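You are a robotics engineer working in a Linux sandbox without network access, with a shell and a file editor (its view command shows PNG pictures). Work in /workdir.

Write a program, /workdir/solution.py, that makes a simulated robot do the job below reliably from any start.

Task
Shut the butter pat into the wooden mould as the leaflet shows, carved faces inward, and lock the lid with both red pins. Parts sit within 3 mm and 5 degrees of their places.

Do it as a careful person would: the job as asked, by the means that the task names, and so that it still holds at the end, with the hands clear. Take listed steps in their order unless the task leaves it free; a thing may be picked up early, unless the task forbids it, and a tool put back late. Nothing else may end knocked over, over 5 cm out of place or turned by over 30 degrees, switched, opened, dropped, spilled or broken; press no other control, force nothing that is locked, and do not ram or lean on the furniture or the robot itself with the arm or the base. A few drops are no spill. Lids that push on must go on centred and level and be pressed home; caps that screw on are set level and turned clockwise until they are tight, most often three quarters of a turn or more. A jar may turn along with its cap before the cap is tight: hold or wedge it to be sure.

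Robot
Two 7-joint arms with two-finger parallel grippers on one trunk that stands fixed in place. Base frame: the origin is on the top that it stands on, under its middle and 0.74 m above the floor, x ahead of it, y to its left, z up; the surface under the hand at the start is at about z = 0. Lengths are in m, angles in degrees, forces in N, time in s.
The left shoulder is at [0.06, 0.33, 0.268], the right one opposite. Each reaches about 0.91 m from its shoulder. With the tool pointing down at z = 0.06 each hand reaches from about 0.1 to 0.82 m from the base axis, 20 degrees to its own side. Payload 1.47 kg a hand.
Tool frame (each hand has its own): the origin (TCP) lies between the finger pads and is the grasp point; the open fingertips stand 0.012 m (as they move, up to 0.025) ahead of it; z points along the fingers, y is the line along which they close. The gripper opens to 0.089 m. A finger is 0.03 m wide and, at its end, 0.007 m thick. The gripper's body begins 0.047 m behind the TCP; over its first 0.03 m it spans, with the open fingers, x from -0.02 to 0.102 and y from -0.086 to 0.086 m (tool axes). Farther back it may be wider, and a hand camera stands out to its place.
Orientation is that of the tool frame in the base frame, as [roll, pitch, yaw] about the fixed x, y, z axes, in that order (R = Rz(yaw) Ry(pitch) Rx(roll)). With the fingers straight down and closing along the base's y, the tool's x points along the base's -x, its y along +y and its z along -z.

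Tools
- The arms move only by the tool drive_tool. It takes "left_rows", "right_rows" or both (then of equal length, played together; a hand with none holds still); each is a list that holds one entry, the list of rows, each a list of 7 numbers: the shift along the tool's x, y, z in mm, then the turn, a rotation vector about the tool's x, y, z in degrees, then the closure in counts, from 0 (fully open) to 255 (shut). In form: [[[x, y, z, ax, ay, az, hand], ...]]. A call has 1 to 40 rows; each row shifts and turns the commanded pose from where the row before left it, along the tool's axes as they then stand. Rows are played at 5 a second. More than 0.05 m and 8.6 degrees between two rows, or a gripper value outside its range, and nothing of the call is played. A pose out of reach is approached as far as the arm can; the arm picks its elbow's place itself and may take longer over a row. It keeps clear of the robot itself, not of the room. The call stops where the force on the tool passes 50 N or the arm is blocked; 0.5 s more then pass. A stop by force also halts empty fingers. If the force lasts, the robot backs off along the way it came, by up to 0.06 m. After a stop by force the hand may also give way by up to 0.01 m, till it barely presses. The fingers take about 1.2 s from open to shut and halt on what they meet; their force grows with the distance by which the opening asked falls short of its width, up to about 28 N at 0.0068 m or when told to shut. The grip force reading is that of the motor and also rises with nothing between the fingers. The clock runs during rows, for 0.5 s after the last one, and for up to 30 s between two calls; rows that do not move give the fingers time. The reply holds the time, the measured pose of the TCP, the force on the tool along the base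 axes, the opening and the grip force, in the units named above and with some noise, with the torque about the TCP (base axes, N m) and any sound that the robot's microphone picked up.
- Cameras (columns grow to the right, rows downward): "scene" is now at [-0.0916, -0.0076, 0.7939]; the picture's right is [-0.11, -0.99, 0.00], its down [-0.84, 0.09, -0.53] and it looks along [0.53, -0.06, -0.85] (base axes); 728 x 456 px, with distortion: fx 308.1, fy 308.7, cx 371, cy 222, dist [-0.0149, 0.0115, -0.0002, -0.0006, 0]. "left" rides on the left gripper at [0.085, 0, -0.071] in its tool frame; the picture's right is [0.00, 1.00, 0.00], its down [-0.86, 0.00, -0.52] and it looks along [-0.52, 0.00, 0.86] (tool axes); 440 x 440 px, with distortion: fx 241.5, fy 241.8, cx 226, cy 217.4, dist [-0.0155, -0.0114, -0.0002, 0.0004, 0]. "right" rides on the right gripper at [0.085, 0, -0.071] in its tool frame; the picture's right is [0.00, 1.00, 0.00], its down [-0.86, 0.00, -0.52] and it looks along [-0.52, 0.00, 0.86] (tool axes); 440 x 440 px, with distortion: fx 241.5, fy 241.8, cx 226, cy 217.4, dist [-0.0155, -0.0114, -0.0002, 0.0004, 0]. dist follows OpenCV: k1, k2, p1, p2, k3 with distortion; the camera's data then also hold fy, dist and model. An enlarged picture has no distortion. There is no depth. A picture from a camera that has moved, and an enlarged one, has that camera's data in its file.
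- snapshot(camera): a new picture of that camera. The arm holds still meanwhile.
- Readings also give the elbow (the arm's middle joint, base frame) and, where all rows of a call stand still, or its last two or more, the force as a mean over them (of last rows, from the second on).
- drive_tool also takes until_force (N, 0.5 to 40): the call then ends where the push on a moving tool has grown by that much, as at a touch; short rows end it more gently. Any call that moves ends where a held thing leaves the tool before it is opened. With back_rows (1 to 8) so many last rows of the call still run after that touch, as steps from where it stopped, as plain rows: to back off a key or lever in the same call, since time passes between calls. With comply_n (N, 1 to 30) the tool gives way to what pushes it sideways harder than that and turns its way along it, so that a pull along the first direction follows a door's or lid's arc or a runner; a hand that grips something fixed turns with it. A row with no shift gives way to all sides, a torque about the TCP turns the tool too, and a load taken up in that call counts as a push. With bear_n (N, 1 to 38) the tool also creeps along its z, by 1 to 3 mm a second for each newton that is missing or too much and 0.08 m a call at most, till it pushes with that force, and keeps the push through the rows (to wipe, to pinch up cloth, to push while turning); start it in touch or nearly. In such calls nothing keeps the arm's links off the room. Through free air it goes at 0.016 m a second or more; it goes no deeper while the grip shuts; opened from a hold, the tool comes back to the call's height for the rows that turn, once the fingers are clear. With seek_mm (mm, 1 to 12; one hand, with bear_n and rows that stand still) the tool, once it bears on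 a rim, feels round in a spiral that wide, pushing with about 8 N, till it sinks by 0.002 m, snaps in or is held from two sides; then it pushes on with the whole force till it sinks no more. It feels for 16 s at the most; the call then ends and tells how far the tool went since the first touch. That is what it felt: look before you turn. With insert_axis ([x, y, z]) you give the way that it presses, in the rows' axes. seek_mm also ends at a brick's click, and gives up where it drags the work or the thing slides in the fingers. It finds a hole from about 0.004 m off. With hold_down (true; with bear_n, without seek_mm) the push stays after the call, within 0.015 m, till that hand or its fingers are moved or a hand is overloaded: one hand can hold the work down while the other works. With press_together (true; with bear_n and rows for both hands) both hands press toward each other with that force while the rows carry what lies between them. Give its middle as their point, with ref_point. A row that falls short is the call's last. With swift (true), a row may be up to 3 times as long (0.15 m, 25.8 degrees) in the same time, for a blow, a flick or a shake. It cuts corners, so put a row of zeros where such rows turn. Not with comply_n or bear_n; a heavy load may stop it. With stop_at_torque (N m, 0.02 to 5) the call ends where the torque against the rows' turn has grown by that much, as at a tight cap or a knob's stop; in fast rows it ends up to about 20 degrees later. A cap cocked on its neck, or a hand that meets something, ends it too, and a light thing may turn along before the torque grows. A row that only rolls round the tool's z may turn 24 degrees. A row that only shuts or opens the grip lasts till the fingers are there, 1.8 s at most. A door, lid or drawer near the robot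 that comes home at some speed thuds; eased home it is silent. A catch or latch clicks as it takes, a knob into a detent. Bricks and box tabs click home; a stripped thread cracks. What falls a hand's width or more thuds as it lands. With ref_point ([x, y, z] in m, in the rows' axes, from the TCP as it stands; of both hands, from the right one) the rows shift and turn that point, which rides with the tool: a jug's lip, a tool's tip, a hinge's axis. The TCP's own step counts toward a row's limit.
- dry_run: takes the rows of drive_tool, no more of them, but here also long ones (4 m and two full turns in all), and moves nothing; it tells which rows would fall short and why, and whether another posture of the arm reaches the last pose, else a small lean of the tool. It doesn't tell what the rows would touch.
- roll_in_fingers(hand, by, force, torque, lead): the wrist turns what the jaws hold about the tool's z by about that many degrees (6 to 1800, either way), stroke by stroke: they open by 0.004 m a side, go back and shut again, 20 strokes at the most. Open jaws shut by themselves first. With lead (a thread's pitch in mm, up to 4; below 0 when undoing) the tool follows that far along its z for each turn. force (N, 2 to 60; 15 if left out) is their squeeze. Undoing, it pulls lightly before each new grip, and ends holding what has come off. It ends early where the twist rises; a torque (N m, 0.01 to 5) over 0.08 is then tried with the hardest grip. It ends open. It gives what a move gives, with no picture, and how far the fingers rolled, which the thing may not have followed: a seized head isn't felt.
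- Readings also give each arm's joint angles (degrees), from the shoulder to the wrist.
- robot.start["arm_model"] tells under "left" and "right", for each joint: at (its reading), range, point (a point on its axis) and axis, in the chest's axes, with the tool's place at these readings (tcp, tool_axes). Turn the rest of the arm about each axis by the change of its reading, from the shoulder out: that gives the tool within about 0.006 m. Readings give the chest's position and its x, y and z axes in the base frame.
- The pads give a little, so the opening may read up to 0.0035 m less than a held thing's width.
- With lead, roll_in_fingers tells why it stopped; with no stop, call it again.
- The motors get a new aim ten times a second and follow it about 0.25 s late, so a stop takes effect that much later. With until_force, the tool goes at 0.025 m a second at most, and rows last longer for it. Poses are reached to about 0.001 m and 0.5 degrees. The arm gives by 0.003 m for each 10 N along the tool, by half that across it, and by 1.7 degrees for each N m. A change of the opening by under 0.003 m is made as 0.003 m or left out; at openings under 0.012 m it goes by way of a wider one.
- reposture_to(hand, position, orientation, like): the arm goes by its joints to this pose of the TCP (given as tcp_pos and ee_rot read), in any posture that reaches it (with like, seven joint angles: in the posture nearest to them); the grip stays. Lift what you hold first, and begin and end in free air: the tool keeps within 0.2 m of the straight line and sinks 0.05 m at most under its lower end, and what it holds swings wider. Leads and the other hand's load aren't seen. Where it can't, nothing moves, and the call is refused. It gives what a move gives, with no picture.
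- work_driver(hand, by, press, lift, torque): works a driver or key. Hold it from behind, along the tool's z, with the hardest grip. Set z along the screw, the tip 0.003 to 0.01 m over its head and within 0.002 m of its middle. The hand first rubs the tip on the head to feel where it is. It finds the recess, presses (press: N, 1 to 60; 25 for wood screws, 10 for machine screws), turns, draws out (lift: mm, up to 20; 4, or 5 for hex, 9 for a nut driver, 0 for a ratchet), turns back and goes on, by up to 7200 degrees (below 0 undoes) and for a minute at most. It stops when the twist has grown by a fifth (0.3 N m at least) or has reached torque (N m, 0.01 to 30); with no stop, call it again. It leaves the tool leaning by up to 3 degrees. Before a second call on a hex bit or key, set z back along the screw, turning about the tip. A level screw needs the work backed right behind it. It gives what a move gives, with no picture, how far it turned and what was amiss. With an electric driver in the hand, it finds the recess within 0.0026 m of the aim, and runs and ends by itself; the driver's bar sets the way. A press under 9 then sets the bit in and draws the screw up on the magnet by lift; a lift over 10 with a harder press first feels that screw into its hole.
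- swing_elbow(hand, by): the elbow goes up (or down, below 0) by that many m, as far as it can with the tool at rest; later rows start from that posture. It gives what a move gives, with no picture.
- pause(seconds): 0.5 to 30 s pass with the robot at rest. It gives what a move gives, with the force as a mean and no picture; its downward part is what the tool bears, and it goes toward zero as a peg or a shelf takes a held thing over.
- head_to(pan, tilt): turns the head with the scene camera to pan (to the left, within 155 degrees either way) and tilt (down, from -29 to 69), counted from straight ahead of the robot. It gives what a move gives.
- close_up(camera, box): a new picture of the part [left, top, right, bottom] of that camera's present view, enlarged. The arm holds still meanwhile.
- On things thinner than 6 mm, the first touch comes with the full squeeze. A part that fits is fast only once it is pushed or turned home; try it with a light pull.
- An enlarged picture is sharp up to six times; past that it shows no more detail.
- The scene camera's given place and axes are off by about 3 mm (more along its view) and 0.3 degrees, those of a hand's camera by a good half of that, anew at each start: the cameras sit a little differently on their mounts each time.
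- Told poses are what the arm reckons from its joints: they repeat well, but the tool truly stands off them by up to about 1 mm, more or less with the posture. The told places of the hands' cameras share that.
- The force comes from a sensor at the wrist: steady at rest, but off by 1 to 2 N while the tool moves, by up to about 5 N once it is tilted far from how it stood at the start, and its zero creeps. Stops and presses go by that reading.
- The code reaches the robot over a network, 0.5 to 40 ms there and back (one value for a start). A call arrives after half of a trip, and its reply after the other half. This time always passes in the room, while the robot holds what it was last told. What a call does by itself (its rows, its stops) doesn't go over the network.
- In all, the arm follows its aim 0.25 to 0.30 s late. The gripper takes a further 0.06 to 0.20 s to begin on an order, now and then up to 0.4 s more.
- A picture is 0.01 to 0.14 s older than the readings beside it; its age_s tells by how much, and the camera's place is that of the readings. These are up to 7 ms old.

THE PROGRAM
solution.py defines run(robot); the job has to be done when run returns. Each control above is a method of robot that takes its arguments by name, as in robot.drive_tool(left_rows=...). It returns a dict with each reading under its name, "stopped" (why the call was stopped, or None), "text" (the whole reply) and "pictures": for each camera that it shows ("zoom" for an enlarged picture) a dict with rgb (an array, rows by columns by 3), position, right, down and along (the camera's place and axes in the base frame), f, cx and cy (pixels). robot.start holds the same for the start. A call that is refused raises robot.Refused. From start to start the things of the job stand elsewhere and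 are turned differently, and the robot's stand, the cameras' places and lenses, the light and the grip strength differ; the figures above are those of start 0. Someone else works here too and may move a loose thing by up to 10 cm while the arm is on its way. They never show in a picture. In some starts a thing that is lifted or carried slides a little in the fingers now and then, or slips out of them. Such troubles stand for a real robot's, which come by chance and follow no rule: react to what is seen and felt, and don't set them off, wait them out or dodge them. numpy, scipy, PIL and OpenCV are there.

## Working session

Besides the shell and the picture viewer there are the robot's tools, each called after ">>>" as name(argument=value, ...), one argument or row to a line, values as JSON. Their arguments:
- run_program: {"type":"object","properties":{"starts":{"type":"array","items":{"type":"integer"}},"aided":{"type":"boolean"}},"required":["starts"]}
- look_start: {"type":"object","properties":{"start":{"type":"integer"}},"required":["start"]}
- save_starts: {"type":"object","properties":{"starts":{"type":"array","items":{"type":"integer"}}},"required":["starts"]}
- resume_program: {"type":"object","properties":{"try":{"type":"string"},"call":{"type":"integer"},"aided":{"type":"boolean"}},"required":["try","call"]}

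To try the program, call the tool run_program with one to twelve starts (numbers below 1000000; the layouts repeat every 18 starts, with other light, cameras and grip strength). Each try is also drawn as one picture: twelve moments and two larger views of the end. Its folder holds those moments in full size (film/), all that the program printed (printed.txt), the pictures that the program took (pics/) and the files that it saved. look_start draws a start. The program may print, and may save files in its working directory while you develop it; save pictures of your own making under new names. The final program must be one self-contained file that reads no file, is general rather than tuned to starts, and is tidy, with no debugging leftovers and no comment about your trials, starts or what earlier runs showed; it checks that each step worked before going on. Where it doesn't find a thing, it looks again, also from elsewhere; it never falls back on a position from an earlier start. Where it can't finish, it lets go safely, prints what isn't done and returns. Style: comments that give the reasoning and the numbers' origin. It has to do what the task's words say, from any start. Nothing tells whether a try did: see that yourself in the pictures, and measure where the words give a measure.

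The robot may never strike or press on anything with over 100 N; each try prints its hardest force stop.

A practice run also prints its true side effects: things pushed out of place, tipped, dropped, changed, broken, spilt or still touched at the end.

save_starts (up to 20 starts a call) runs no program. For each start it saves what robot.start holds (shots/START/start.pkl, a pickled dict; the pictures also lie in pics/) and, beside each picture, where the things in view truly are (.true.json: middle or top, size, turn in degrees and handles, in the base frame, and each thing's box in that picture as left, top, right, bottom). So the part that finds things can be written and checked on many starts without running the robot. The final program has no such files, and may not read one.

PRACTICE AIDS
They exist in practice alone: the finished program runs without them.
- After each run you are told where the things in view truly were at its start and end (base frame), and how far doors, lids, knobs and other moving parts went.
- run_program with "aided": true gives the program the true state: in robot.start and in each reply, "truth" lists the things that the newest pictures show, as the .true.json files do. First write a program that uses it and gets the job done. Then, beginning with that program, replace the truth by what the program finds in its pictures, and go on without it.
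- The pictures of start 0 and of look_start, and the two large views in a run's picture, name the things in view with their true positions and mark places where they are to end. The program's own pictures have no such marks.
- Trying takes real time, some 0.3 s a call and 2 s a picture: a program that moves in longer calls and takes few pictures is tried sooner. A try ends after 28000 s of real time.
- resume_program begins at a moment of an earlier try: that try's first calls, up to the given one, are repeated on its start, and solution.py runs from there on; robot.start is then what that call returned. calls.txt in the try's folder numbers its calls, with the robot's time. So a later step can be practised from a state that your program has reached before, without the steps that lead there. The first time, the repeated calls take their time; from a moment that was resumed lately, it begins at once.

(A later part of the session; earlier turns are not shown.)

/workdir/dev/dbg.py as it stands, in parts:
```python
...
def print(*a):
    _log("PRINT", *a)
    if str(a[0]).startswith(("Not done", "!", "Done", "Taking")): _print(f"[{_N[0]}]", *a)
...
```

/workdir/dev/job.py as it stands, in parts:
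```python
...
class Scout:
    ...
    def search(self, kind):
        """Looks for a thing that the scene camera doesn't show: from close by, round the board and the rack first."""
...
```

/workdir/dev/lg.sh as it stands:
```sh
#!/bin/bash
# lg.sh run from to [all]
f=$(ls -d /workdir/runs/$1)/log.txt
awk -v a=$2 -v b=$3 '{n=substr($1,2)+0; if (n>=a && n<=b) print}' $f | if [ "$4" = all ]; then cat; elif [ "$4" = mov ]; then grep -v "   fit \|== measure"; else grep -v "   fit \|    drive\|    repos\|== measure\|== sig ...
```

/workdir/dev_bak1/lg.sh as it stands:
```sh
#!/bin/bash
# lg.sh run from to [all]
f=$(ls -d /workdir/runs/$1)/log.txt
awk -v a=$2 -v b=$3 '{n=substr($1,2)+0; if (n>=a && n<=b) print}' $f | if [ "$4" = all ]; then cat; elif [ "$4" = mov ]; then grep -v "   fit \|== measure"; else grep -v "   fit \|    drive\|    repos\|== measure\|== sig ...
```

>>> run_program(
  starts=[67,71,72,74],
)

```text
start 67: the program ran to its end; ended at 1004 s after 713 calls; force stops 0; side effects: none; picture: runs/019_start67/film.png
truly, at the start (base frame, m): butter mould base middle [0.325, -0.252, 0.058], turned -35.0 degrees; tall carved side middle [0.414, 0.136, 0.044], turned -80.0 degrees; low carved side middle [0.355, 0.126, 0.04], turned -80.0 degrees; tall carved side middle [0.296, 0.115, 0.044], turned -80.0 degrees; low carved side middle [0.237, 0.105, 0.04], turned -80.0 degrees; butter pat middle [0.19, -0.505, 0.033], turned -153.0 degrees; mould lid middle [0.373, -0.526, 0.035], turned -80.0 degrees; locking pin middle [0.253, -0.567, 0.027], turned -80.0 degrees; locking pin middle [0.264, -0.631, 0.027], turned -80.0 degrees; slotted rack middle [0.326, 0.121, 0.011], turned -80.0 degrees; butter board middle [0.314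, -0.536, 0.013], turned -80.0 degrees
truly, at the end (base frame, m): butter mould base middle [0.325, -0.252, 0.058], turned -35.0 degrees; tall carved side middle [0.348, -0.22, 0.044], turned -35.0 degrees; low carved side middle [0.292, -0.23, 0.048], turned 56.0 degrees; tall carved side middle [0.302, -0.286, 0.044], turned 145.0 degrees; low carved side middle [0.357, -0.276, 0.048], turned -125.0 degrees; butter pat middle [0.325, -0.252, 0.041], turned 2.0 degrees; mould lid middle [0.325, -0.252, 0.093], turned -35.0 degrees; locking pin middle [0.261, -0.207, 0.095], turned -35.0 degrees; locking pin middle [0.39, -0.296, 0.095], turned -34.0 degrees
[268] Taking stock again, as the butter has slipped out.
[321] Taking stock again, as no hand can take the butter.
[504] Taking stock again, as the right hand was stopped: stopped in row 4 (right hand): the held thing left the tool; the commanded pose is now the measured one.
[713] Done: the mould is shut and locked.

start 71: the program ran to its end; ended at 586 s after 493 calls; force stops 0; side effects: none; picture: runs/019_start71/film.png
truly, at the start (base frame, m): butter mould base middle [0.2, -0.105, 0.058], turned 109.0 degrees; tall carved side middle [0.365, 0.162, 0.044], turned -83.0 degrees; low carved side middle [0.305, 0.155, 0.04], turned -83.0 degrees; tall carved side middle [0.245, 0.148, 0.044], turned -83.0 degrees; low carved side middle [0.186, 0.141, 0.04], turned -83.0 degrees; butter pat middle [0.175, -0.409, 0.033], turned 7.0 degrees; mould lid middle [0.307, -0.343, 0.033], turned 78.0 degrees; locking pin middle [0.197, -0.487, 0.027], turned -95.0 degrees; locking pin middle [0.191, -0.551, 0.027], turned -95.0 degrees; slotted rack middle [0.275, 0.151,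 0.011], turned -83.0 degrees
truly, at the end (base frame, m): butter mould base middle [0.2, -0.105, 0.058], turned 109.0 degrees; tall carved side middle [0.238, -0.092, 0.044], turned -71.0 degrees; low carved side middle [0.187, -0.067, 0.048], turned 19.0 degrees; tall carved side middle [0.162, -0.118, 0.044], turned 109.0 degrees; low carved side middle [0.213, -0.142, 0.048], turned -161.0 degrees; butter pat middle [0.2, -0.105, 0.041], turned 11.0 degrees; mould lid middle [0.2, -0.105, 0.093], turned 109.0 degrees; locking pin middle [0.176, -0.03, 0.095], turned 108.0 degrees; locking pin middle [0.225, -0.179, 0.095], turned 109.0 degrees
truly, parts that move: thermos pump button slides from 0 (shut) to 26 (open) mm: -0 at the start, -0 to -0 on the way, -0 at the end; pump thermos lid turns from 0 (shut) to 100 (open) degrees: 0 at the start, 0 to 0 on the way, 0 at the end
[493] Done: the mould is shut and locked.

start 72: the program ran to its end; ended at 537 s after 481 calls; force stops 0; side effects: none; picture: runs/019_start72/film.png
truly, at the start (base frame, m): butter mould base middle [0.451, -0.088, 0.058], turned 64.0 degrees; tall carved side middle [0.163, 0.06, 0.044], turned 6.0 degrees; low carved side middle [0.169, 0.001, 0.04], turned 6.0 degrees; tall carved side middle [0.175, -0.059, 0.044], turned 6.0 degrees; low carved side middle [0.181, -0.119, 0.04], turned 6.0 degrees; butter pat middle [0.741, -0.209, 0.023], turned 172.0 degrees; mould lid middle [0.704, 0.033, 0.035], turned -161.0 degrees; locking pin middle [0.76, -0.09, 0.027], turned 0.0 degrees; locking pin middle [0.825, -0.09, 0.027], turned 0.0 degrees; slotted rack middle [0.172, -0.029, 0.011], turned 6.0 degrees
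truly, at the end (base frame, m): butter mould base middle [0.451, -0.088, 0.058], turned 64.0 degrees; tall carved side middle [0.487, -0.104, 0.044], turned -116.0 degrees; low carved side middle [0.468, -0.05, 0.048], turned -26.0 degrees; tall carved side middle [0.415, -0.069, 0.044], turned 64.0 degrees; low carved side middle [0.433, -0.123, 0.048], turned 154.0 degrees; mould lid middle [0.451, -0.087, 0.093], turned -115.0 degrees; locking pin middle [0.418, -0.158, 0.095], turned 65.0 degrees; locking pin middle [0.485, -0.017, 0.095], turned 65.0 degrees; thermos pump button middle [0.48, 0.71, 0.304], slid to -0.0 (shut 0.0, open 0.026); pump thermos lid middle [0.48, 0.709, 0.275], turned to 0.0 degrees (shut 0.0, open 100.0); pump thermos middle [0.48, 0.709, 0.135], turned 0.0 degrees; dinner plate middle [0.22, 0.63, 0.021], turned -90.0 degrees
truly, parts that move: pump thermos lid turns from 0 (shut) to 100 (open) degrees: 0 at the start, 0 to 0 on the way, 0 at the end; thermos pump button slides from 0 (shut) to 26 (open) mm: -0 at the start, -0 to -0 on the way, -0 at the end
[481] Done: the mould is shut and locked.

start 74: the program ran to its end; ended at 689 s after 544 calls; force stops 0; side effects: none; picture: runs/019_start74/film.png
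truly, at the start (base frame, m): butter mould base middle [0.245, 0.144, 0.058], turned 6.0 degrees; tall carved side middle [0.411, 0.366, 0.044], turned -102.0 degrees; low carved side middle [0.353, 0.378, 0.04], turned -102.0 degrees; tall carved side middle [0.294, 0.391, 0.044], turned -102.0 degrees; low carved side middle [0.235, 0.403, 0.04], turned -102.0 degrees; butter pat middle [0.188, -0.134, 0.033], turned -70.0 degrees; mould lid middle [0.358, -0.283, 0.035], turned -107.0 degrees; locking pin middle [0.229, -0.192, 0.027], turned -90.0 degrees; locking pin middle [0.229, -0.257, 0.027], turned -90.0 degrees; butter mould leaflet middle [0.572, -0.184, 0.133], turned -91.0 degrees; butter board middle [0.294, -0.171, 0.013], turned -90.0 degrees; slotted rack middle [0.323, 0.385, 0.011], turned -102.0 degrees
truly, at the end (base frame, m): butter mould base middle [0.245, 0.145, 0.058], turned 6.0 degrees; tall carved side middle [0.249, 0.105, 0.044], turned -174.0 degrees; low carved side middle [0.285, 0.149, 0.048], turned -84.0 degrees; tall carved side middle [0.24, 0.185, 0.044], turned 6.0 degrees; low carved side middle [0.205, 0.141, 0.048], turned 96.0 degrees; mould lid middle [0.244, 0.146, 0.093], turned -174.0 degrees; locking pin middle [0.323, 0.153, 0.095], turned 5.0 degrees; locking pin middle [0.167, 0.137, 0.095], turned -174.0 degrees
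[251] Taking stock again, as the left hand was stopped: stopped in row 4 (left hand): the held thing left the tool; the commanded pose is now the measured one.
[514] Taking stock again, as no free way for the left arm.
[544] Done: the mould is shut and locked.
```

View /workdir/runs/019_start67/film.png

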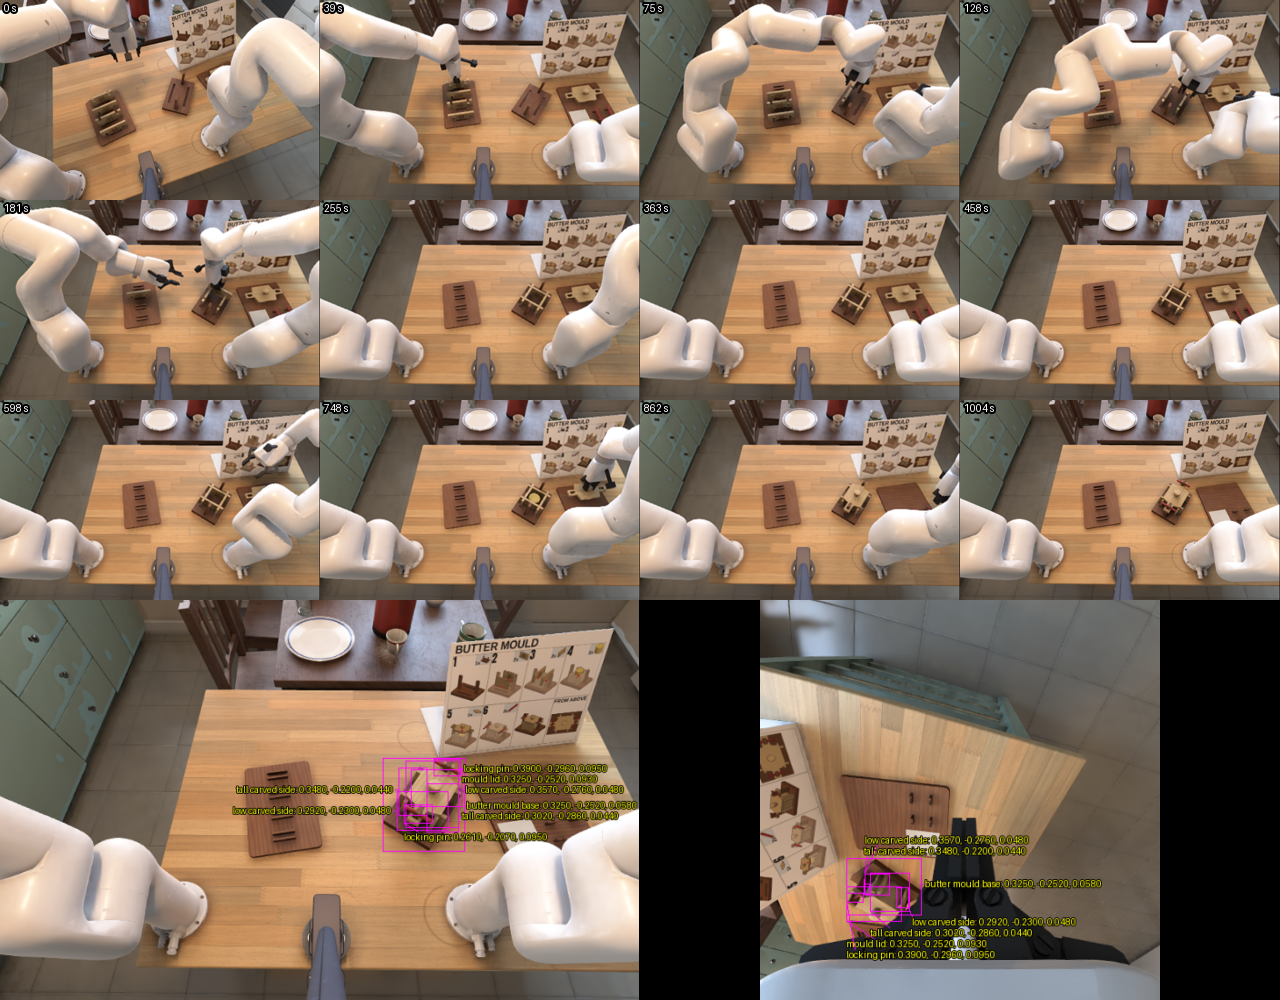

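```bash
cd /workdir; dev/lg.sh 019_start67 255 400 mov | grep -v "TEXT\|^.\{8,14\}      \(leaflet\|base\|board\|rack\|tall\|low\|lid\|pin\)" | cut -c1-150 | head -120
```

```text
[255 301s] == pick butter
[256 302s]     drive r 2 (190.2,-504.9,94.4 y152.3 t0.1) F[0.1 0.2 0.4] o78.0 g0.0  
[257 304s]     drive r 6 (190.0,-505.5,66.5 y152.3 t0.1) F[0.  0.3 0.1] o78.0 g0.0  
[257 304s] == grip_softly butter
[258 305s]     drive r 1 (190.1,-505.4,66.5 y152.3 t0.1) F[-0.3  0.4  0.3] o59.1 g0.1  
[259 306s]     drive r 1 (190.1,-505.5,66.8 y152.3 t0.2) F[-0.1  0.5  1.3] o54.5 g6.7  
[260 308s]     pause r 0 (190.2,-505.5,66.8 y152.3 t0.2) F[0.3 0.1 1.4] o54.5 g6.9  
[261 309s]     pause r 0 (190.1,-505.5,66.8 y152.3 t0.2) F[-0.1  0.2  1.7] o54.5 g6.7  
[262 310s]     drive r 1 (190.2,-505.4,65.8 y152.3 t0.2) F[0.2 0.4 0.1] o58.9 g0.1  
[263 311s]     drive r 1 (190.2,-505.5,67.0 y152.3 t0.1) F[0.2 0.9 1. ] o54.5 g5.2  
[264 312s]     pause r 0 (190.2,-505.5,67.0 y152.3 t0.1) F[0.5 0.3 1.1] o54.5 g5.1  
[265 314s]     pause r 0 (190.2,-505.5,67.0 y152.3 t0.1) F[0.2 0.1 1.2] o54.5 g4.8  
[266 316s]     drive r 6 (190.6,-505.6,96.4 y152.3 t0.1) F[0.2 0.2 0.4] o55.9 g1.4 stopped in row 6 (right hand): the held thing left the tool; the co
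[266 316s] == bring butter
[266 316s] == carry butter 
[267 323s]     drive r 25 (323.9,-252.6,196.1 y-79.6 t0.3) F[0.  0.4 0.1] o53.6 g0.1  
[268 324s]     pause r 0 (323.4,-252.2,196.1 y-79.6 t0.2) F[-0.1  0.4  0.2] o53.6 g0.0  
[268 324s] TROUBLE in carry the butter has slipped out
[268 324s] TROUBLE in bring the butter has slipped out
[268 324s] TROUBLE in run the butter has slipped out
[268 324s] PRINT Taking stock again, as the butter has slipped out.
[268 324s] == recover butter
[268 324s] == clear_hand butter
[269 325s]     pause r 0 (323.4,-252.2,196.1 y-79.6 t0.2) F[-0.1  0.2  0.2] o53.6 g0.1  
[270 326s]     drive r 1 (323.4,-252.2,196.1 y-79.6 t0.2) F[0.2 0.3 0.4] o57.5 g0.0  
[270 326s] == withdraw butter
[270 326s] == retrieve  butter
[270 326s] == look_twice   0.15
[271 328s]     repos r 0 (554.9,-165.9,280.6 y-94.1 t44.4) F[0.4 1.1 0.6] o57.5 g0.0  dq0
[272 330s]     repos r 0 (671.6,-191.2,424.8 y-38.5 t58.7) F[-0.4  0.7  0.3] o57.5 g0.0  dq7
[273 331s]     repos r 0 (580.2,-605.8,396.5 y-51.9 t36.3) F[-0.2  0.7  0.1] o57.5 g0.0  dq7
[274 333s]     repos r 0 (184.9,-851.0,370.0 y-75.7 t4.2) F[-0.5  0.   0.5] o57.5 g0.0  dq8
[275 335s]     repos l 0 (584.9,392.3,401.6 y-35.9 t27.5) F[ 0.7  0.3 -0.2] o18.4 g0.0  dq9
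[276 338s]     repos l 0 (410.4,-102.7,181.8 y-120.3 t56.2) F[-0.5 -0.2 -1.1] o18.4 g0.0  dq0
[278 342s]     repos l 0 (586.1,396.7,405.9 y-35.6 t28.7) F[ 0.5  0.  -0.3] o18.4 g0.2  dq5
[279 344s]     repos l 0 (187.4,849.8,370.1 y75.3 t4.2) F[ 0.3 -0.1  0. ] o18.4 g0.0  dq8
[280 349s]     repos r 0 (410.8,-402.0,181.7 y120.1 t56.2) F[0.  0.4 0.3] o57.5 g0.0  dq0
[281 349s]       found None True
[281 349s] == survey 
[282 359s]     repos l 0 (188.1,849.3,370.1 y75.3 t4.2) F[ 0.1 -0.1  0.1] o18.4 g0.1  dq9
[283 363s]     repos r 0 (187.5,-850.8,370.1 y-75.5 t4.1) F[0.3 0.3 0. ] o57.5 g0.0  dq8
[289 364s]       butter None  
[289 364s] == review 
[289 364s] == look_twice   0.13
[290 371s]     repos l 0 (188.1,849.3,370.1 y75.3 t4.2) F[ 0.3  0.  -0.2] o18.4 g0.1  dq9
[291 373s]     repos r 0 (477.4,-453.9,476.4 y-96.5 t16.2) F[0.6 0.4 0.1] o57.5 g0.0  dq1
[292 375s]     repos r 0 (410.2,-102.0,208.6 y-119.8 t56.1) F[0.5 0.2 0.2] o57.5 g0.0  dq0
[294 376s]     repos l 0 (187.4,849.9,370.2 y75.3 t4.2) F[ 0.2  0.2 -0.1] o18.4 g0.0  dq9
[295 380s]     repos r 0 (453.7,-282.5,269.4 y-13.3 t48.7) F[-0.2 -0.1  0.2] o57.5 g0.1  dq0
[296 384s]     repos r 0 (411.7,-401.5,208.4 y120.2 t56.1) F[0.1 0.3 0.5] o57.5 g0.1  dq1
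[297 384s]       review True [-40.13   1.12  18.19   0.58  -0.37 -90.35] [39.49 -0.01 18.56 -0.19 -0.33 90.24]
[297 384s] == run butter
[297 384s] == lodged butter
[297 384s] == survey 
[298 385s]     repos l 0 (187.4,850.0,370.2 y75.3 t4.2) F[ 0.1  0.1 -0.1] o18.4 g0.1  dq9
[299 389s]     repos r 0 (187.0,-850.9,369.9 y-75.3 t4.3) F[0.3 0.2 0.2] o57.5 g0.1  dq9
[305 390s]       butter None  
[305 390s] == search  butter
[305 390s] == retrieve  butter 
[305 390s] == look_twice   0.15
[306 397s]     repos l 0 (187.4,850.0,370.2 y75.3 t4.2) F[ 0.1  0.1 -0.1] o18.4 g0.0  dq9
[307 399s]     repos r 0 (491.7,-426.8,390.6 y-83.3 t15.9) F[ 0.4  0.5 -0.1] o57.5 g0.0  dq1
[308 402s]     repos r 0 (323.2,-79.3,182.0 y-89.9 t56.1) F[0.7 0.7 0. ] o57.5 g0.2  dq1
[310 403s]     repos l 0 (187.5,849.9,370.2 y75.2 t4.2) F[ 0.1 -0.1  0.1] o18.4 g0.0  dq9
[311 404s]     repos r 0 (447.7,-179.2,209.9 y-149.8 t46.1) F[0.2 0.3 0.4] o57.5 g0.1  dq1
[312 404s]       found None True
[313 414s]     repos l 0 (187.9,850.2,370.1 y75.2 t4.2) F[0.3 0.1 0.1] o18.4 g0.1  dq9
[314 416s]     repos r 0 (323.6,-131.4,403.4 y-89.8 t36.1) F[0.4 0.5 0.2] o57.5 g0.1  dq1
[315 416s] == retrieve  butter 
[315 416s] == look_twice   0.15
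[316 418s]     repos l 0 (187.6,850.3,370.1 y75.3 t4.2) F[0.2 0.1 0. ] o18.4 g0.1  dq9
[317 419s]     repos r 0 (324.9,-79.6,181.5 y-90.1 t56.0) F[0.5 0.9 0. ] o57.5 g0.0  dq1
[319 420s]     repos l 0 (188.0,849.9,369.9 y75.3 t4.2) F[ 0.1  0.  -0.1] o18.4 g0.2  dq9
[320 422s]     repos r 0 (449.5,-179.4,210.1 y-149.6 t45.9) F[0.3 0.2 0. ] o57.5 g0.0  dq0
[321 422s]       found (393.5,-431.6,40.0 y100.7 t78.3) True
[321 422s]       butter (393.5,-431.6,40.0 y100.7 t78.3)  
[321 422s] == approach butter
[321 422s] == choose butter
[321 422s] == check_on  
[321 422s] TROUBLE in choose no hand can take the butter
[321 422s] TROUBLE in approach no hand can take the butter
[321 422s] TROUBLE in run no hand can take the butter
[321 422s] PRINT Taking stock again, as no hand can take the butter.
[321 422s] == recover butter
[321 422s] == clear_hand butter
[321 422s] == retrieve  butter
[321 422s] == look_twice   0.15
[322 431s]     repos l 0 (187.9,850.0,369.9 y75.2 t4.2) F[ 0.   0.1 -0.2] o18.4 g0.2  dq9
[323 432s]     repos r 0 (476.0,-259.3,181.7 y-119.9 t56.0) F[0.6 0.3 0. ] o57.5 g0.0  dq0
[325 435s]     repos r 0 (456.9,-550.5,444.2 y-98.1 t17.8) F[0.3 0.  0.1] o57.5 g0.0  dq2
[326 437s]     repos r 0 (187.5,-850.6,369.8 y-75.5 t4.1) F[0.3 0.7 0.3] o57.5 g0.1  dq8
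[327 440s]     repos l 0 (687.5,365.1,454.0 y12.1 t46.6) F[1.  0.4 0.1] o18.4 g0.1  dq3
[328 442s]     repos l 0 (610.5,-36.7,357.3 y-29.9 t56.8) F[ 1.1  0.4 -0.4] o18.4 g0.1  dq0
[329 444s]     repos l 0 (303.2,-259.5,182.8 y-60.0 t56.1) F[ 0.5  0.2 -1. ] o18.4 g0.0  dq2
[330 444s]       found (554.7,-350.8,82.7 y-170.2 t52.9) True
[330 444s] == survey 
[331 454s]     repos l 0 (614.7,-31.1,363.2 y-29.9 t56.9) F[ 0.9  0.6 -0.5] o18.4 g0.2  dq2
[332 455s]     repos l 0 (687.8,373.6,459.2 y13.0 t46.6) F[1.2 0.8 0.1] o18.4 g0.1  dq5
[333 457s]     repos l 0 (187.6,850.5,370.2 y75.4 t4.3) F[0.1 0.1 0.2] o18.4 g0.1  dq8
[339 458s]       butter (554.7,-350.8,82.7 y-170.2 t52.9)  
[339 458s] == review 
[339 458s] == look_twice   0.13
[340 464s]     repos r 0 (477.8,-453.6,476.4 y-96.6 t16.3) F[0.  0.7 0.2] o57.5 g0.0  dq1
[341 466s]     repos r 0 (410.8,-101.7,207.4 y-120.3 t56.2) F[0.4 0.7 0.1] o57.5 g0.1  dq0
[343 473s]     repos r 0 (377.8,-138.9,267.0 y131.6 t44.0) F[0.  0.6 0. ] o57.5 g0.0  dq2
[344 475s]     repos r 0 (413.3,-399.9,207.5 y120.2 t56.1) F[0.  0.5 0.4] o57.5 g0.0  dq2
[345 475s]       review True [-40.07   1.07  18.23   0.65  -0.45 -90.35] [39.48 -0.2  18.35 -0.25 -0.1  90.14]
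[345 475s] == run butter
[345 475s] == lodged butter
[345 475s] == approach butter
[345 475s] == choose butter
[346 491s]     drive r 1 (413.2,-401.0,207.4 y120.2 t56.1) F[-0.1  0.4  0.5] o77.5 g0.1  
[347 492s]     repos l 0 (187.4,850.3,370.4 y75.3 t4.1) F[0.1 0.2 0.3] o18.4 g0.0  dq9
[348 495s]     repos r 0 (606.5,-397.4,434.9 y43.3 t53.6) F[-0.2  0.9  0.3] o77.5 g0.0  dq0
[349 497s]     repos r 0 (534.1,-589.6,502.7 y-99.7 t83.3) F[0.4 1.3 0. ] o77.5 g0.1  dq4
[350 499s]     repos r 0 (464.9,-365.4,184.2 y-170.2 t37.9) F[0.2 1.  0.5] o77.5 g0.0  dq5
[350 499s] == hover butter
[351 499s] == withdraw butter
[351 499s] == retrieve  butter
[351 499s] == look_twice   0.15
```

```bash
cd /workdir; dev/lg.sh 019_start67 351 560 | grep -v "TEXT\|^.\{8,14\}      \(leaflet\|base\|board\|rack\|tall\|low\|lid\|pin\)\|look_twice\|withdraw" | cut -c1-130 | head -90; echo; dev/lg.sh 019_start74 245 544 | grep -v "TEXT\|^.\{8,14\}      \(leaflet\|base\|board\|rack\|tall\|low\|lid\|pin\)\|look_twice\|withdraw" | cut -c1-130 | head -100
```

```text
[351 499s] == retrieve  butter
[361 518s]       found None True
[361 518s] == choose butter
[361 518s] == survey 
[371 536s]       butter None  
[371 536s] == search  butter
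[371 536s] == retrieve  butter 
[380 556s]       found None True
[383 569s] == retrieve  butter 
[392 589s]       found None True
[395 600s] == retrieve  butter 
[406 624s]       found (189.3,-504.3,8.5 y35.5 t1.1) True
[406 624s]       butter (189.3,-504.3,8.5 y35.5 t1.1)  
[409 641s] == hover butter
[417 645s] == pick butter
[419 648s] == grip_softly butter
[422 651s]     pause r 0 (189.3,-505.9,66.3 y35.6 t0.2) F[-0.3  0.9  0.8] o54.5 g3.3  
[423 653s]     pause r 0 (189.3,-505.9,66.3 y35.6 t0.2) F[-0.2  0.5  1. ] o54.5 g3.9  
[424 654s] == bring butter
[424 654s] == carry butter 
[429 670s] == insert butter
[431 670s]   slid [ 1.21 -0.12 -6.43 -0.12 -0.34  0.  ] off seat [  2.04  -0.36 115.85  -0.12  -0.32  -0.06] m0.77
[432 672s] == pass_gate butter 0.06
[436 675s]   slid [ 0.18  0.15 -0.97  0.28 -0.56  0.  ] off seat [-0.76  0.49 70.98  0.24 -0.63 -0.  ] m0.82
[459 691s]   slid [-1.18  0.27  0.13 -0.38  2.19  0.  ] off seat [-1.12  0.11 22.58 -0.38  2.08 -0.05] m0.91
[460 692s] == finish butter
[465 696s]   off seat [-1.27 -1.87  1.06  0.04 -0.03 -0.  ] m0.87
[465 696s] == centre_butter butter
[474 710s]   off seat [-0.62 -1.37  0.86 -0.07 -0.16 -0.  ] m0.93
[474 710s] == centre_butter butter
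[482 722s]   off seat [-0.22 -0.96  0.83 -0.12 -0.19 -0.  ] m0.96
[482 722s] == run lid
[482 722s] == lodged lid
[482 722s] == approach lid
[482 722s] == choose lid
[490 738s] == hover lid
[498 742s] == pick lid
[502 748s] == bring lid
[502 748s] == carry lid 
[504 750s] TROUBLE in carry the right hand was stopped: stopped in row 4 (right hand): the held thing left the tool; the commanded
[504 750s] TROUBLE in bring the right hand was stopped: stopped in row 4 (right hand): the held thing left the tool; the commanded
[504 750s] TROUBLE in run the right hand was stopped: stopped in row 4 (right hand): the held thing left the tool; the commanded p
[504 750s] PRINT Taking stock again, as the right hand was stopped: stopped in row 4 (right hand): the held thing left the tool; t
[504 750s] == recover lid
[504 750s] == clear_hand lid
[505 752s] == retrieve  lid
[515 765s]       found (387.9,-533.2,9.3 y99.8 t0.1) True
[515 765s] == survey 
[526 776s]       butter (326.5,-251.1,17.8 y-169.8 t0.1)  fitted
[526 776s] == review 
[532 792s]       review True [39.48 -0.2  18.35 -0.25 -0.1  90.14] [ 0.34 -1.24 18.48 -0.81  0.26 45.  ]
[532 792s] == run lid
[532 792s] == lodged lid
[532 792s] == approach lid
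[532 792s] == choose lid
[535 800s] == hover lid
[543 803s] == pick lid
[547 810s] == bring lid
[547 810s] == carry lid 
[553 823s] == insert lid
[555 823s]   slid [ 0.44 -0.62 -0.05 -0.27  0.13  0.39] off seat [ 0.99 -1.66 70.75 -0.27  0.44  0.56] m0.78
[556 826s] == pass_gate lid 0.037

[245 286s] == grip_softly butter
[248 290s]     pause r 0 (188.4,-849.6,369.6 y-75.4 t4.1) F[ 0.1  0.2 -0.4] o18.2 g0.1  
[249 291s]     pause r 0 (188.4,-849.6,369.6 y-75.4 t4.1) F[ 0.   0.2 -0.2] o18.2 g0.0  
[250 293s] == bring butter
[250 293s] == carry butter 
[251 294s] TROUBLE in carry the left hand was stopped: stopped in row 4 (left hand): the held thing left the tool; the commanded p
[251 294s] TROUBLE in bring the left hand was stopped: stopped in row 4 (left hand): the held thing left the tool; the commanded p
[251 294s] TROUBLE in run the left hand was stopped: stopped in row 4 (left hand): the held thing left the tool; the commanded pos
[251 294s] PRINT Taking stock again, as the left hand was stopped: stopped in row 4 (left hand): the held thing left the tool; the
[251 294s] == recover butter
[251 294s] == clear_hand butter
[252 295s]     pause r 0 (188.4,-849.7,369.6 y-75.4 t4.1) F[ 0.   0.4 -0.3] o18.2 g0.1  
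[253 297s] == retrieve  butter
[261 313s]       found (186.9,-123.1,9.2 y14.0 t0.6) True
[261 313s] == survey 
[271 324s]       butter (186.9,-123.1,9.2 y14.0 t0.6)  
[271 324s] == review 
[280 348s]       review True [40.36 -0.61 18.35 -0.02  0.21 90.04] [-40.42  -0.6   18.29  -0.13   0.06 -89.84]
[280 348s] == run butter
[280 348s] == lodged butter
[280 348s] == approach butter
[280 348s] == choose butter
[285 385s] == hover butter
[293 389s] == pick butter
[295 392s] == grip_softly butter
[298 395s]     pause r 0 (188.1,-850.6,369.9 y-75.3 t4.2) F[-0.4  0.2 -0.6] o18.2 g0.1  
[299 397s]     pause r 0 (188.1,-850.6,369.9 y-75.3 t4.2) F[-0.3  0.1 -0.4] o18.2 g0.0  
[300 399s] == bring butter
[300 399s] == carry butter 
[306 412s] == insert butter
[308 412s]   slid [ 1.44  1.48 -7.18  0.1   0.77 -0.  ] off seat [ -1.36   0.09 115.78   0.22   0.79  -0.15] m0.70
[309 414s] == pass_gate butter 0.06
[313 417s]   slid [-2.13  0.33 -1.02 -0.26  0.78  0.  ] off seat [-1.85  1.5  68.51 -0.4   0.88 -0.18] m0.87
[336 432s]   slid [ 0.92  0.16  0.65 -0.13 -1.38 -0.  ] off seat [ 0.95 -0.13 22.24  0.11 -0.87  0.54] m0.69
[337 435s] == finish butter
[342 438s]   off seat [ 2.27 -0.68  1.39 -0.56 -1.57  0.01] m1.00
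[342 438s] == centre_butter butter
[351 452s]   off seat [ 0.91 -0.05  1.67  0.1  -0.14  0.01] m0.88
[351 452s] == run lid
[351 452s] == lodged lid
[351 452s] == approach lid
[351 452s] == choose lid
[357 466s] == hover lid
[365 470s] == pick lid
[369 476s] == bring lid
[369 476s] == carry lid 
[374 488s] == insert lid
[376 488s]   slid [ 1.04  1.    0.04 -0.16  0.06  0.21] off seat [ 1.32  0.9  71.87 -0.28  0.25  0.24] m0.87
[377 489s] == pass_gate lid 0.037
[382 490s]   slid [-0.05  0.11  0.15  0.14 -0.02 -0.01] off seat [-0.   -0.49 46.94  0.35  0.2   0.25] m0.87
[393 497s]   slid [-0.02 -0.3   0.35  0.19 -0.04  0.03] off seat [-0.43  0.94  0.24  0.15 -0.04  0.06] m0.85
[394 499s] == finish lid
[400 502s]   off seat [-0.49  0.88 -0.01  0.06 -0.02  0.02] m0.85
[400 502s] == run pin
[400 502s] == lodged pin
[400 502s] == approach pin
[400 502s] == choose pin
[405 520s] == hover pin
[413 524s] == pick pin
[417 530s] == bring pin
[417 530s] == carry pin 
[421 540s] == insert pin
[423 540s]   slid [ 0.26  0.71  1.52 -0.   -0.23 -0.51] off seat [-59.42  -1.26  45.34  -0.09  -0.21   0.12] m0.91
[424 540s] == pass_gate pin 0.05
[428 543s]   slid [-0.12  0.12 -0.19  0.    0.59  0.06] off seat [-59.59  -0.21  -0.18  -0.22   0.8    0.24] m0.90
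[438 549s]   slid [ 0.32 -0.78 -0.57 -0.   -0.78  0.8 ] off seat [-23.26   0.29  -0.09   0.3   -0.64   0.09] m0.96
[439 550s] == finish pin
[439 550s] == push_pin pin
[445 555s]   off seat [-23.54  -0.31  -1.7   -0.02  -4.61   0.39] m1.00
[452 560s]   off seat [ 0.44 -0.47 -1.32  0.    1.57 -0.61] m0.99
[457 564s]   off seat [ 0.34 -0.45 -0.94 -0.    0.23 -0.5 ] m0.96
[457 564s] == run pin
[457 564s] == lodged pin
[457 564s] == approach pin
[457 564s] == choose pin
[462 583s] == hover pin
[470 586s] == pick pin
[474 592s] == bring pin
[474 592s] == carry pin 
[478 602s] == insert pin
[480 602s]   slid [ 0.55  0.56  0.57 -0.    0.16 -0.21] off seat [-59.68   0.49  44.37  -0.36  -0.14   0.23] m0.96
[481 603s] == pass_gate pin 0.05
[485 606s]   slid [ 0.28 -0.28 -0.25 -0.    0.15  0.23] off seat [-59.72   0.69  -0.4    0.09   0.09   0.28] m0.98
[495 612s]   slid [-0.54  0.35 -0.38  0.    0.09 -0.05] off seat [-22.1    0.08  -0.19  -0.03   0.09   0.09] m0.98
[496 613s] == finish pin
[496 613s] == push_pin pin
[502 618s]   off seat [-22.43   0.14  -1.64  -0.01  -5.55   0.11] m0.99
[509 622s]   off seat [ 0.39 -0.   -0.69 -0.    0.19  0.04] m0.98
[514 626s]   off seat [ 0.34 -0.02 -0.74  0.    0.08  0.08] m0.97
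[514 626s] == review 
[514 626s] TROUBLE in review no free way for the left arm
[514 626s] PRINT Taking stock again, as no free way for the left arm.
[514 626s] == recover pin
[514 626s] == clear_hand pin
[514 626s] == survey 
[526 648s]       butter (244.9,145.5,18.5 y-39.0 t0.2)  fitted
[526 648s] == review 
[534 670s]       review True [-77.96   0.17  95.23  -0.21   0.21  90.31] [78.49 -0.44 95.51  0.03 -0.04 89.36]
[534 670s] == review 
[541 682s]       review True [-78.05   0.22  95.1   -0.18   0.18  90.25] [78.49 -0.46 95.61 -0.09  0.09 89.33]
```

```bash
cd /workdir; python3 - <<'EOF'
import glob,re
for f in sorted(glob.glob('runs/0*/log.txt')):
    kind=None
    for l in open(f):
        m=re.search(r'== (?:sight|insert|bring) (tall side|low side|butter|lid|pin)',l)
        if m: kind=m.group(1)
        m=re.search(r'slid \[(.*?)\]',l)
        if m:
            v=[float(x) for x in m.group(1).split()]
            if max(map(abs,v[:3]))>2.5 or max(map(abs,v[3:]))>2.5: print(f[5:17],kind,l.strip()[:130])
EOF
grep -c . runs/019*/log.txt; grep "pin\b" runs/019_start71/log.txt | grep "==" | head -0; for s in 67 71 72; do dev/lg.sh 019_start$s 0 2000 | grep -A12 "== push_pin" | grep "off seat"; done
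```

```text
010_start0/l tall side [99 144s]   slid [ 0.31 -0.51 -4.05 -0.33  0.17  0.1 ] off seat [  0.26   1.65 126.28   0.03  -0.09   0.26] m0.82
010_start0/l low side [215 291s]   slid [ -6.66   0.93 -10.83  -0.49  -0.15   0.09] off seat [ -6.41  -0.55 111.18  -0.26  -0.08   0.11] m0.86
010_start2/l low side [205 247s]   slid [-2.44  0.3  -3.34 -0.11  1.67 -0.61] off seat [-1.9  -0.29 35.72 -0.2   1.78 -0.54] m0.91
010_start2/l lid [290 385s]   slid [ 0.41 -0.34  0.29  2.13 -0.42  3.58] off seat [ 0.14 -1.12 47.38  2.15 -0.36  3.7 ] m0.86
010_start3/l tall side [81 124s]   slid [-1.79  0.01 -3.32 -0.03 -0.75 -0.38] off seat [ -3.66  -0.98 126.15   0.1   -0.14  -0.57] m0.78
010_start5/l low side [169 214s]   slid [-2.52  1.33 -1.07 -0.37  0.45  0.04] off seat [  1.71   0.32 119.17  -0.12  -0.12   0.02] m0.90
012_start54/ tall side [52 88s]   slid [-0.67 -1.28 -5.55 -0.07  0.26 -0.45] off seat [  1.26  -2.46 125.37  -0.23   0.29  -0.2 ] m0.84
012_start54/ low side [151 201s]   slid [-1.55 -1.48 -3.77  0.11  1.98 -0.11] off seat [ -0.64  -0.43 117.37   0.34   1.7    0.11] m0.81
012_start54/ low side [209 266s]   slid [-1.92  0.41 -3.67  0.    1.53  0.11] off seat [ -3.19   1.74 118.19  -0.1    1.49  -0.12] m0.85
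012_start54/ low side [237 285s]   slid [-0.64 -0.29 -4.65  0.09  1.52 -0.01] off seat [-0.56 -0.7   0.83  0.12  1.59  0.04] m0.93
012_start57/ tall side [95 128s]   slid [-2.77 -0.01  1.73 -0.07 -0.39 -0.24] off seat [ -4.1    0.01 131.09   0.15   0.02  -0.15] m0.80
019_start67/ low side [130 162s]   slid [ 0.87  0.23 -6.15 -0.09 -1.81  0.03] off seat [  1.28   1.55 115.14  -0.43  -1.71   0.35] m0.88
019_start67/ low side [189 221s]   slid [-1.7  -0.2  -7.07  0.27  2.63  0.49] off seat [ -1.85  -0.45 115.39  -0.12   2.19   0.17] m0.89
019_start67/ low side [217 240s]   slid [-0.57 -0.48 -4.82 -0.51  0.49 -0.16] off seat [-0.43  0.57  0.05 -0.59  0.22  0.02] m0.93
019_start67/ butter [431 670s]   slid [ 1.21 -0.12 -6.43 -0.12 -0.34  0.  ] off seat [  2.04  -0.36 115.85  -0.12  -0.32  -0.06] m0.77
019_start74/ tall side [39 56s]   slid [ 0.31  1.98 -4.91  0.17 -0.73 -0.18] off seat [  7.66  -4.5  125.73  -0.17  -0.73  -0.04] m0.84
019_start74/ low side [136 161s]   slid [ 2.66 -0.72  0.38  0.23 -0.29  0.09] off seat [  1.99   0.09 122.08   0.38  -0.08   0.04] m0.91
019_start74/ butter [308 412s]   slid [ 1.44  1.48 -7.18  0.1   0.77 -0.  ] off seat [ -1.36   0.09 115.78   0.22   0.79  -0.15] m0.70
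runs/019_start67/log.txt:1964
runs/019_start71/log.txt:1032
runs/019_start72/log.txt:953
runs/019_start74/log.txt:1035
[629 906s]   off seat [-24.68   0.18  -1.69  -0.02  -4.61   0.29] m0.97
[636 910s]   off seat [-0.52  0.1  -0.6   0.   -0.06 -0.52] m0.96
[641 914s]   off seat [-0.57  0.15 -0.71  0.    0.24 -0.07] m0.97
[691 977s]   off seat [-24.1   -0.49  -2.22   0.01  -4.44  -0.28] m0.97
[698 981s]   off seat [-0.42 -0.53 -0.87  0.   -0.15 -0.23] m0.95
[703 986s]   off seat [-0.71 -0.48 -1.01  0.   -0.15 -0.45] m0.98
[412 490s]   off seat [-23.87   0.2   -1.69  -0.02  -5.3    0.35] m0.98
[419 494s]   off seat [-0.2   0.26 -0.64 -0.   -0.08  0.47] m0.98
[424 498s]   off seat [-0.33  0.29 -0.78  0.   -0.12  0.39] m0.97
[472 561s]   off seat [-24.82  -0.28  -1.85   0.    -5.54  -0.05] m0.98
[479 565s]   off seat [-0.59 -0.53 -0.72  0.    0.05 -0.18] m0.99
[484 569s]   off seat [-0.8  -0.49 -0.97 -0.   -0.19 -0.26] m0.99
[394 445s]   off seat [-23.45   0.09  -1.6   -0.02  -5.31   0.42] m0.99
[401 449s]   off seat [-1.49  0.27 -0.5   0.   -0.14 -0.19] m0.99
[407 452s]   off seat [-0.48  0.18 -0.48  0.   -0.06  0.02] m0.99
[412 455s]   off seat [-0.46  0.2  -0.48 -0.   -0.24  0.02] m1.00
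[456 500s]   off seat [-23.91  -0.5   -1.04  -0.01  -5.85   0.14] m0.99
[463 504s]   off seat [-0.81 -0.61 -0.37  0.    0.16  0.6 ] m0.99
[468 508s]   off seat [-0.86 -0.6  -0.1   0.    0.06  0.46] m0.98
```

```bash
cd /workdir; for r in "019_start67 281" "019_start67 312" "019_start67 321" "019_start67 330" "019_start67 406" "019_start67 515" "019_start74 261"; do set -- $r; echo $r; dev/lg.sh $1 $2 $2 all | grep "fit \(butter\|lid\) 2" | awk '{print $7,$6,$8,$9,$10,$11}' | sort -r | head -3; done; dev/lg.sh 019_start74 509 520 mov | grep -v TEXT | cut -c1-140 | head -20; python3 dev/ev.py 019_start67:321:butter
```

```text
019_start67 281
q0.52 m0.58 s0.40 (365.5,-105.0,122.6 y-21.7 t69.5)
q0.51 m0.53 s0.72 (391.4,-330.4,116.0 y48.1 t89.8)
q0.49 m0.52 s0.44 (363.9,-104.2,121.8 y-21.7 t69.3)
019_start67 312
q0.58 m0.62 s0.48 (344.9,-412.6,66.2 y74.9 t56.1)
q0.57 m0.74 s0.27 (305.3,-391.4,113.9 y75.0 t59.6)
q0.57 m0.73 s0.18 (325.0,-378.6,118.3 y-172.6 t86.2)
019_start67 321
q0.59 m0.66 s0.46 (393.5,-431.6,40.0 y97.0 t78.3)
q0.57 m0.61 s0.49 (345.4,-412.8,65.7 y74.9 t56.1)
q0.57 m0.61 s0.49 (345.3,-413.0,65.6 y74.9 t56.1)
019_start67 330
q0.63 m0.72 s0.24 (554.7,-350.8,82.7 y-172.7 t52.9)
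q0.62 m0.71 s0.23 (554.6,-351.0,82.2 y-172.7 t52.2)
q0.52 m0.61 s0.40 (288.2,-542.3,27.8 y-177.5 t85.6)
019_start67 406
q0.89 m0.95 s0.87 (189.3,-504.3,8.5 y-120.0 t1.1)
q0.89 m0.95 s0.87 (189.3,-504.3,8.5 y-120.0 t1.1)
q0.45 m0.48 s0.90 (176.3,-507.6,40.1 y-162.3 t88.5)
019_start67 515
q0.82 m0.83 s0.96 (387.9,-533.2,9.3 y99.8 t0.1)
q0.82 m0.83 s0.96 (387.9,-533.2,9.3 y99.8 t0.1)
q0.26 m0.26 s0.93 (410.4,-484.5,64.6 y96.7 t11.5)
019_start74 261
q0.84 m0.89 s1.00 (186.9,-123.1,9.2 y120.0 t0.6)
q0.84 m0.89 s1.00 (186.9,-123.1,9.2 y120.0 t0.6)
q0.48 m0.50 s0.46 (64.9,-27.1,42.2 y-90.3 t9.5)
[509 622s]   off seat [ 0.39 -0.   -0.69 -0.    0.19  0.04] m0.98
[509 622s] == withdraw pin
[510 624s]     drive l 6 (171.6,82.7,142.5 y96.1 t0.4) F[ 0.3 -0.2 -0.5] o0.0 g22.9  
[511 626s]     drive l 5 (171.9,82.8,165.2 y96.1 t0.4) F[ 0.7 -0.6 -0.7] o0.0 g22.9  
[514 626s]   off seat [ 0.34 -0.02 -0.74  0.    0.08  0.08] m0.97
[514 626s] == review 
[514 626s] == look_twice   0.13
[514 626s] TROUBLE in look_twice no free way for the left arm
[514 626s] TROUBLE in review no free way for the left arm
[514 626s] PRINT Taking stock again, as no free way for the left arm.
[514 626s] == recover pin
[514 626s] == clear_hand pin
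[514 626s] == withdraw pin
[514 626s] == survey 
[515 633s]     repos r 0 (529.3,-380.6,481.3 y26.7 t12.0) F[-0.1  0.1 -0.5] o54.7 g0.1  dq5
[516 636s]     repos r 0 (188.6,-850.2,369.9 y-75.5 t3.9) F[-0.1  0.4 -0.2] o54.7 g0.1  dq8
[517 639s]     repos l 0 (408.9,75.7,145.0 y-175.8 t24.9) F[ 1.  -0.7 -0.9] o0.0 g22.4  dq1
[518 641s]     repos l 0 (532.2,136.8,122.5 y-115.8 t20.8) F[ 1.2 -0.5 -1. ] o0.0 g23.2  dq0
[519 643s]     repos l 0 (313.1,570.1,527.7 y-20.7 t8.7) F[ 1.9 -0.3 -1.1] o0.0 g22.7  dq2
[520 646s]     repos l 0 (187.7,850.5,369.8 y75.5 t4.3) F[ 1.6 -0.5 -0.9] o0.0 g22.5  dq9
```

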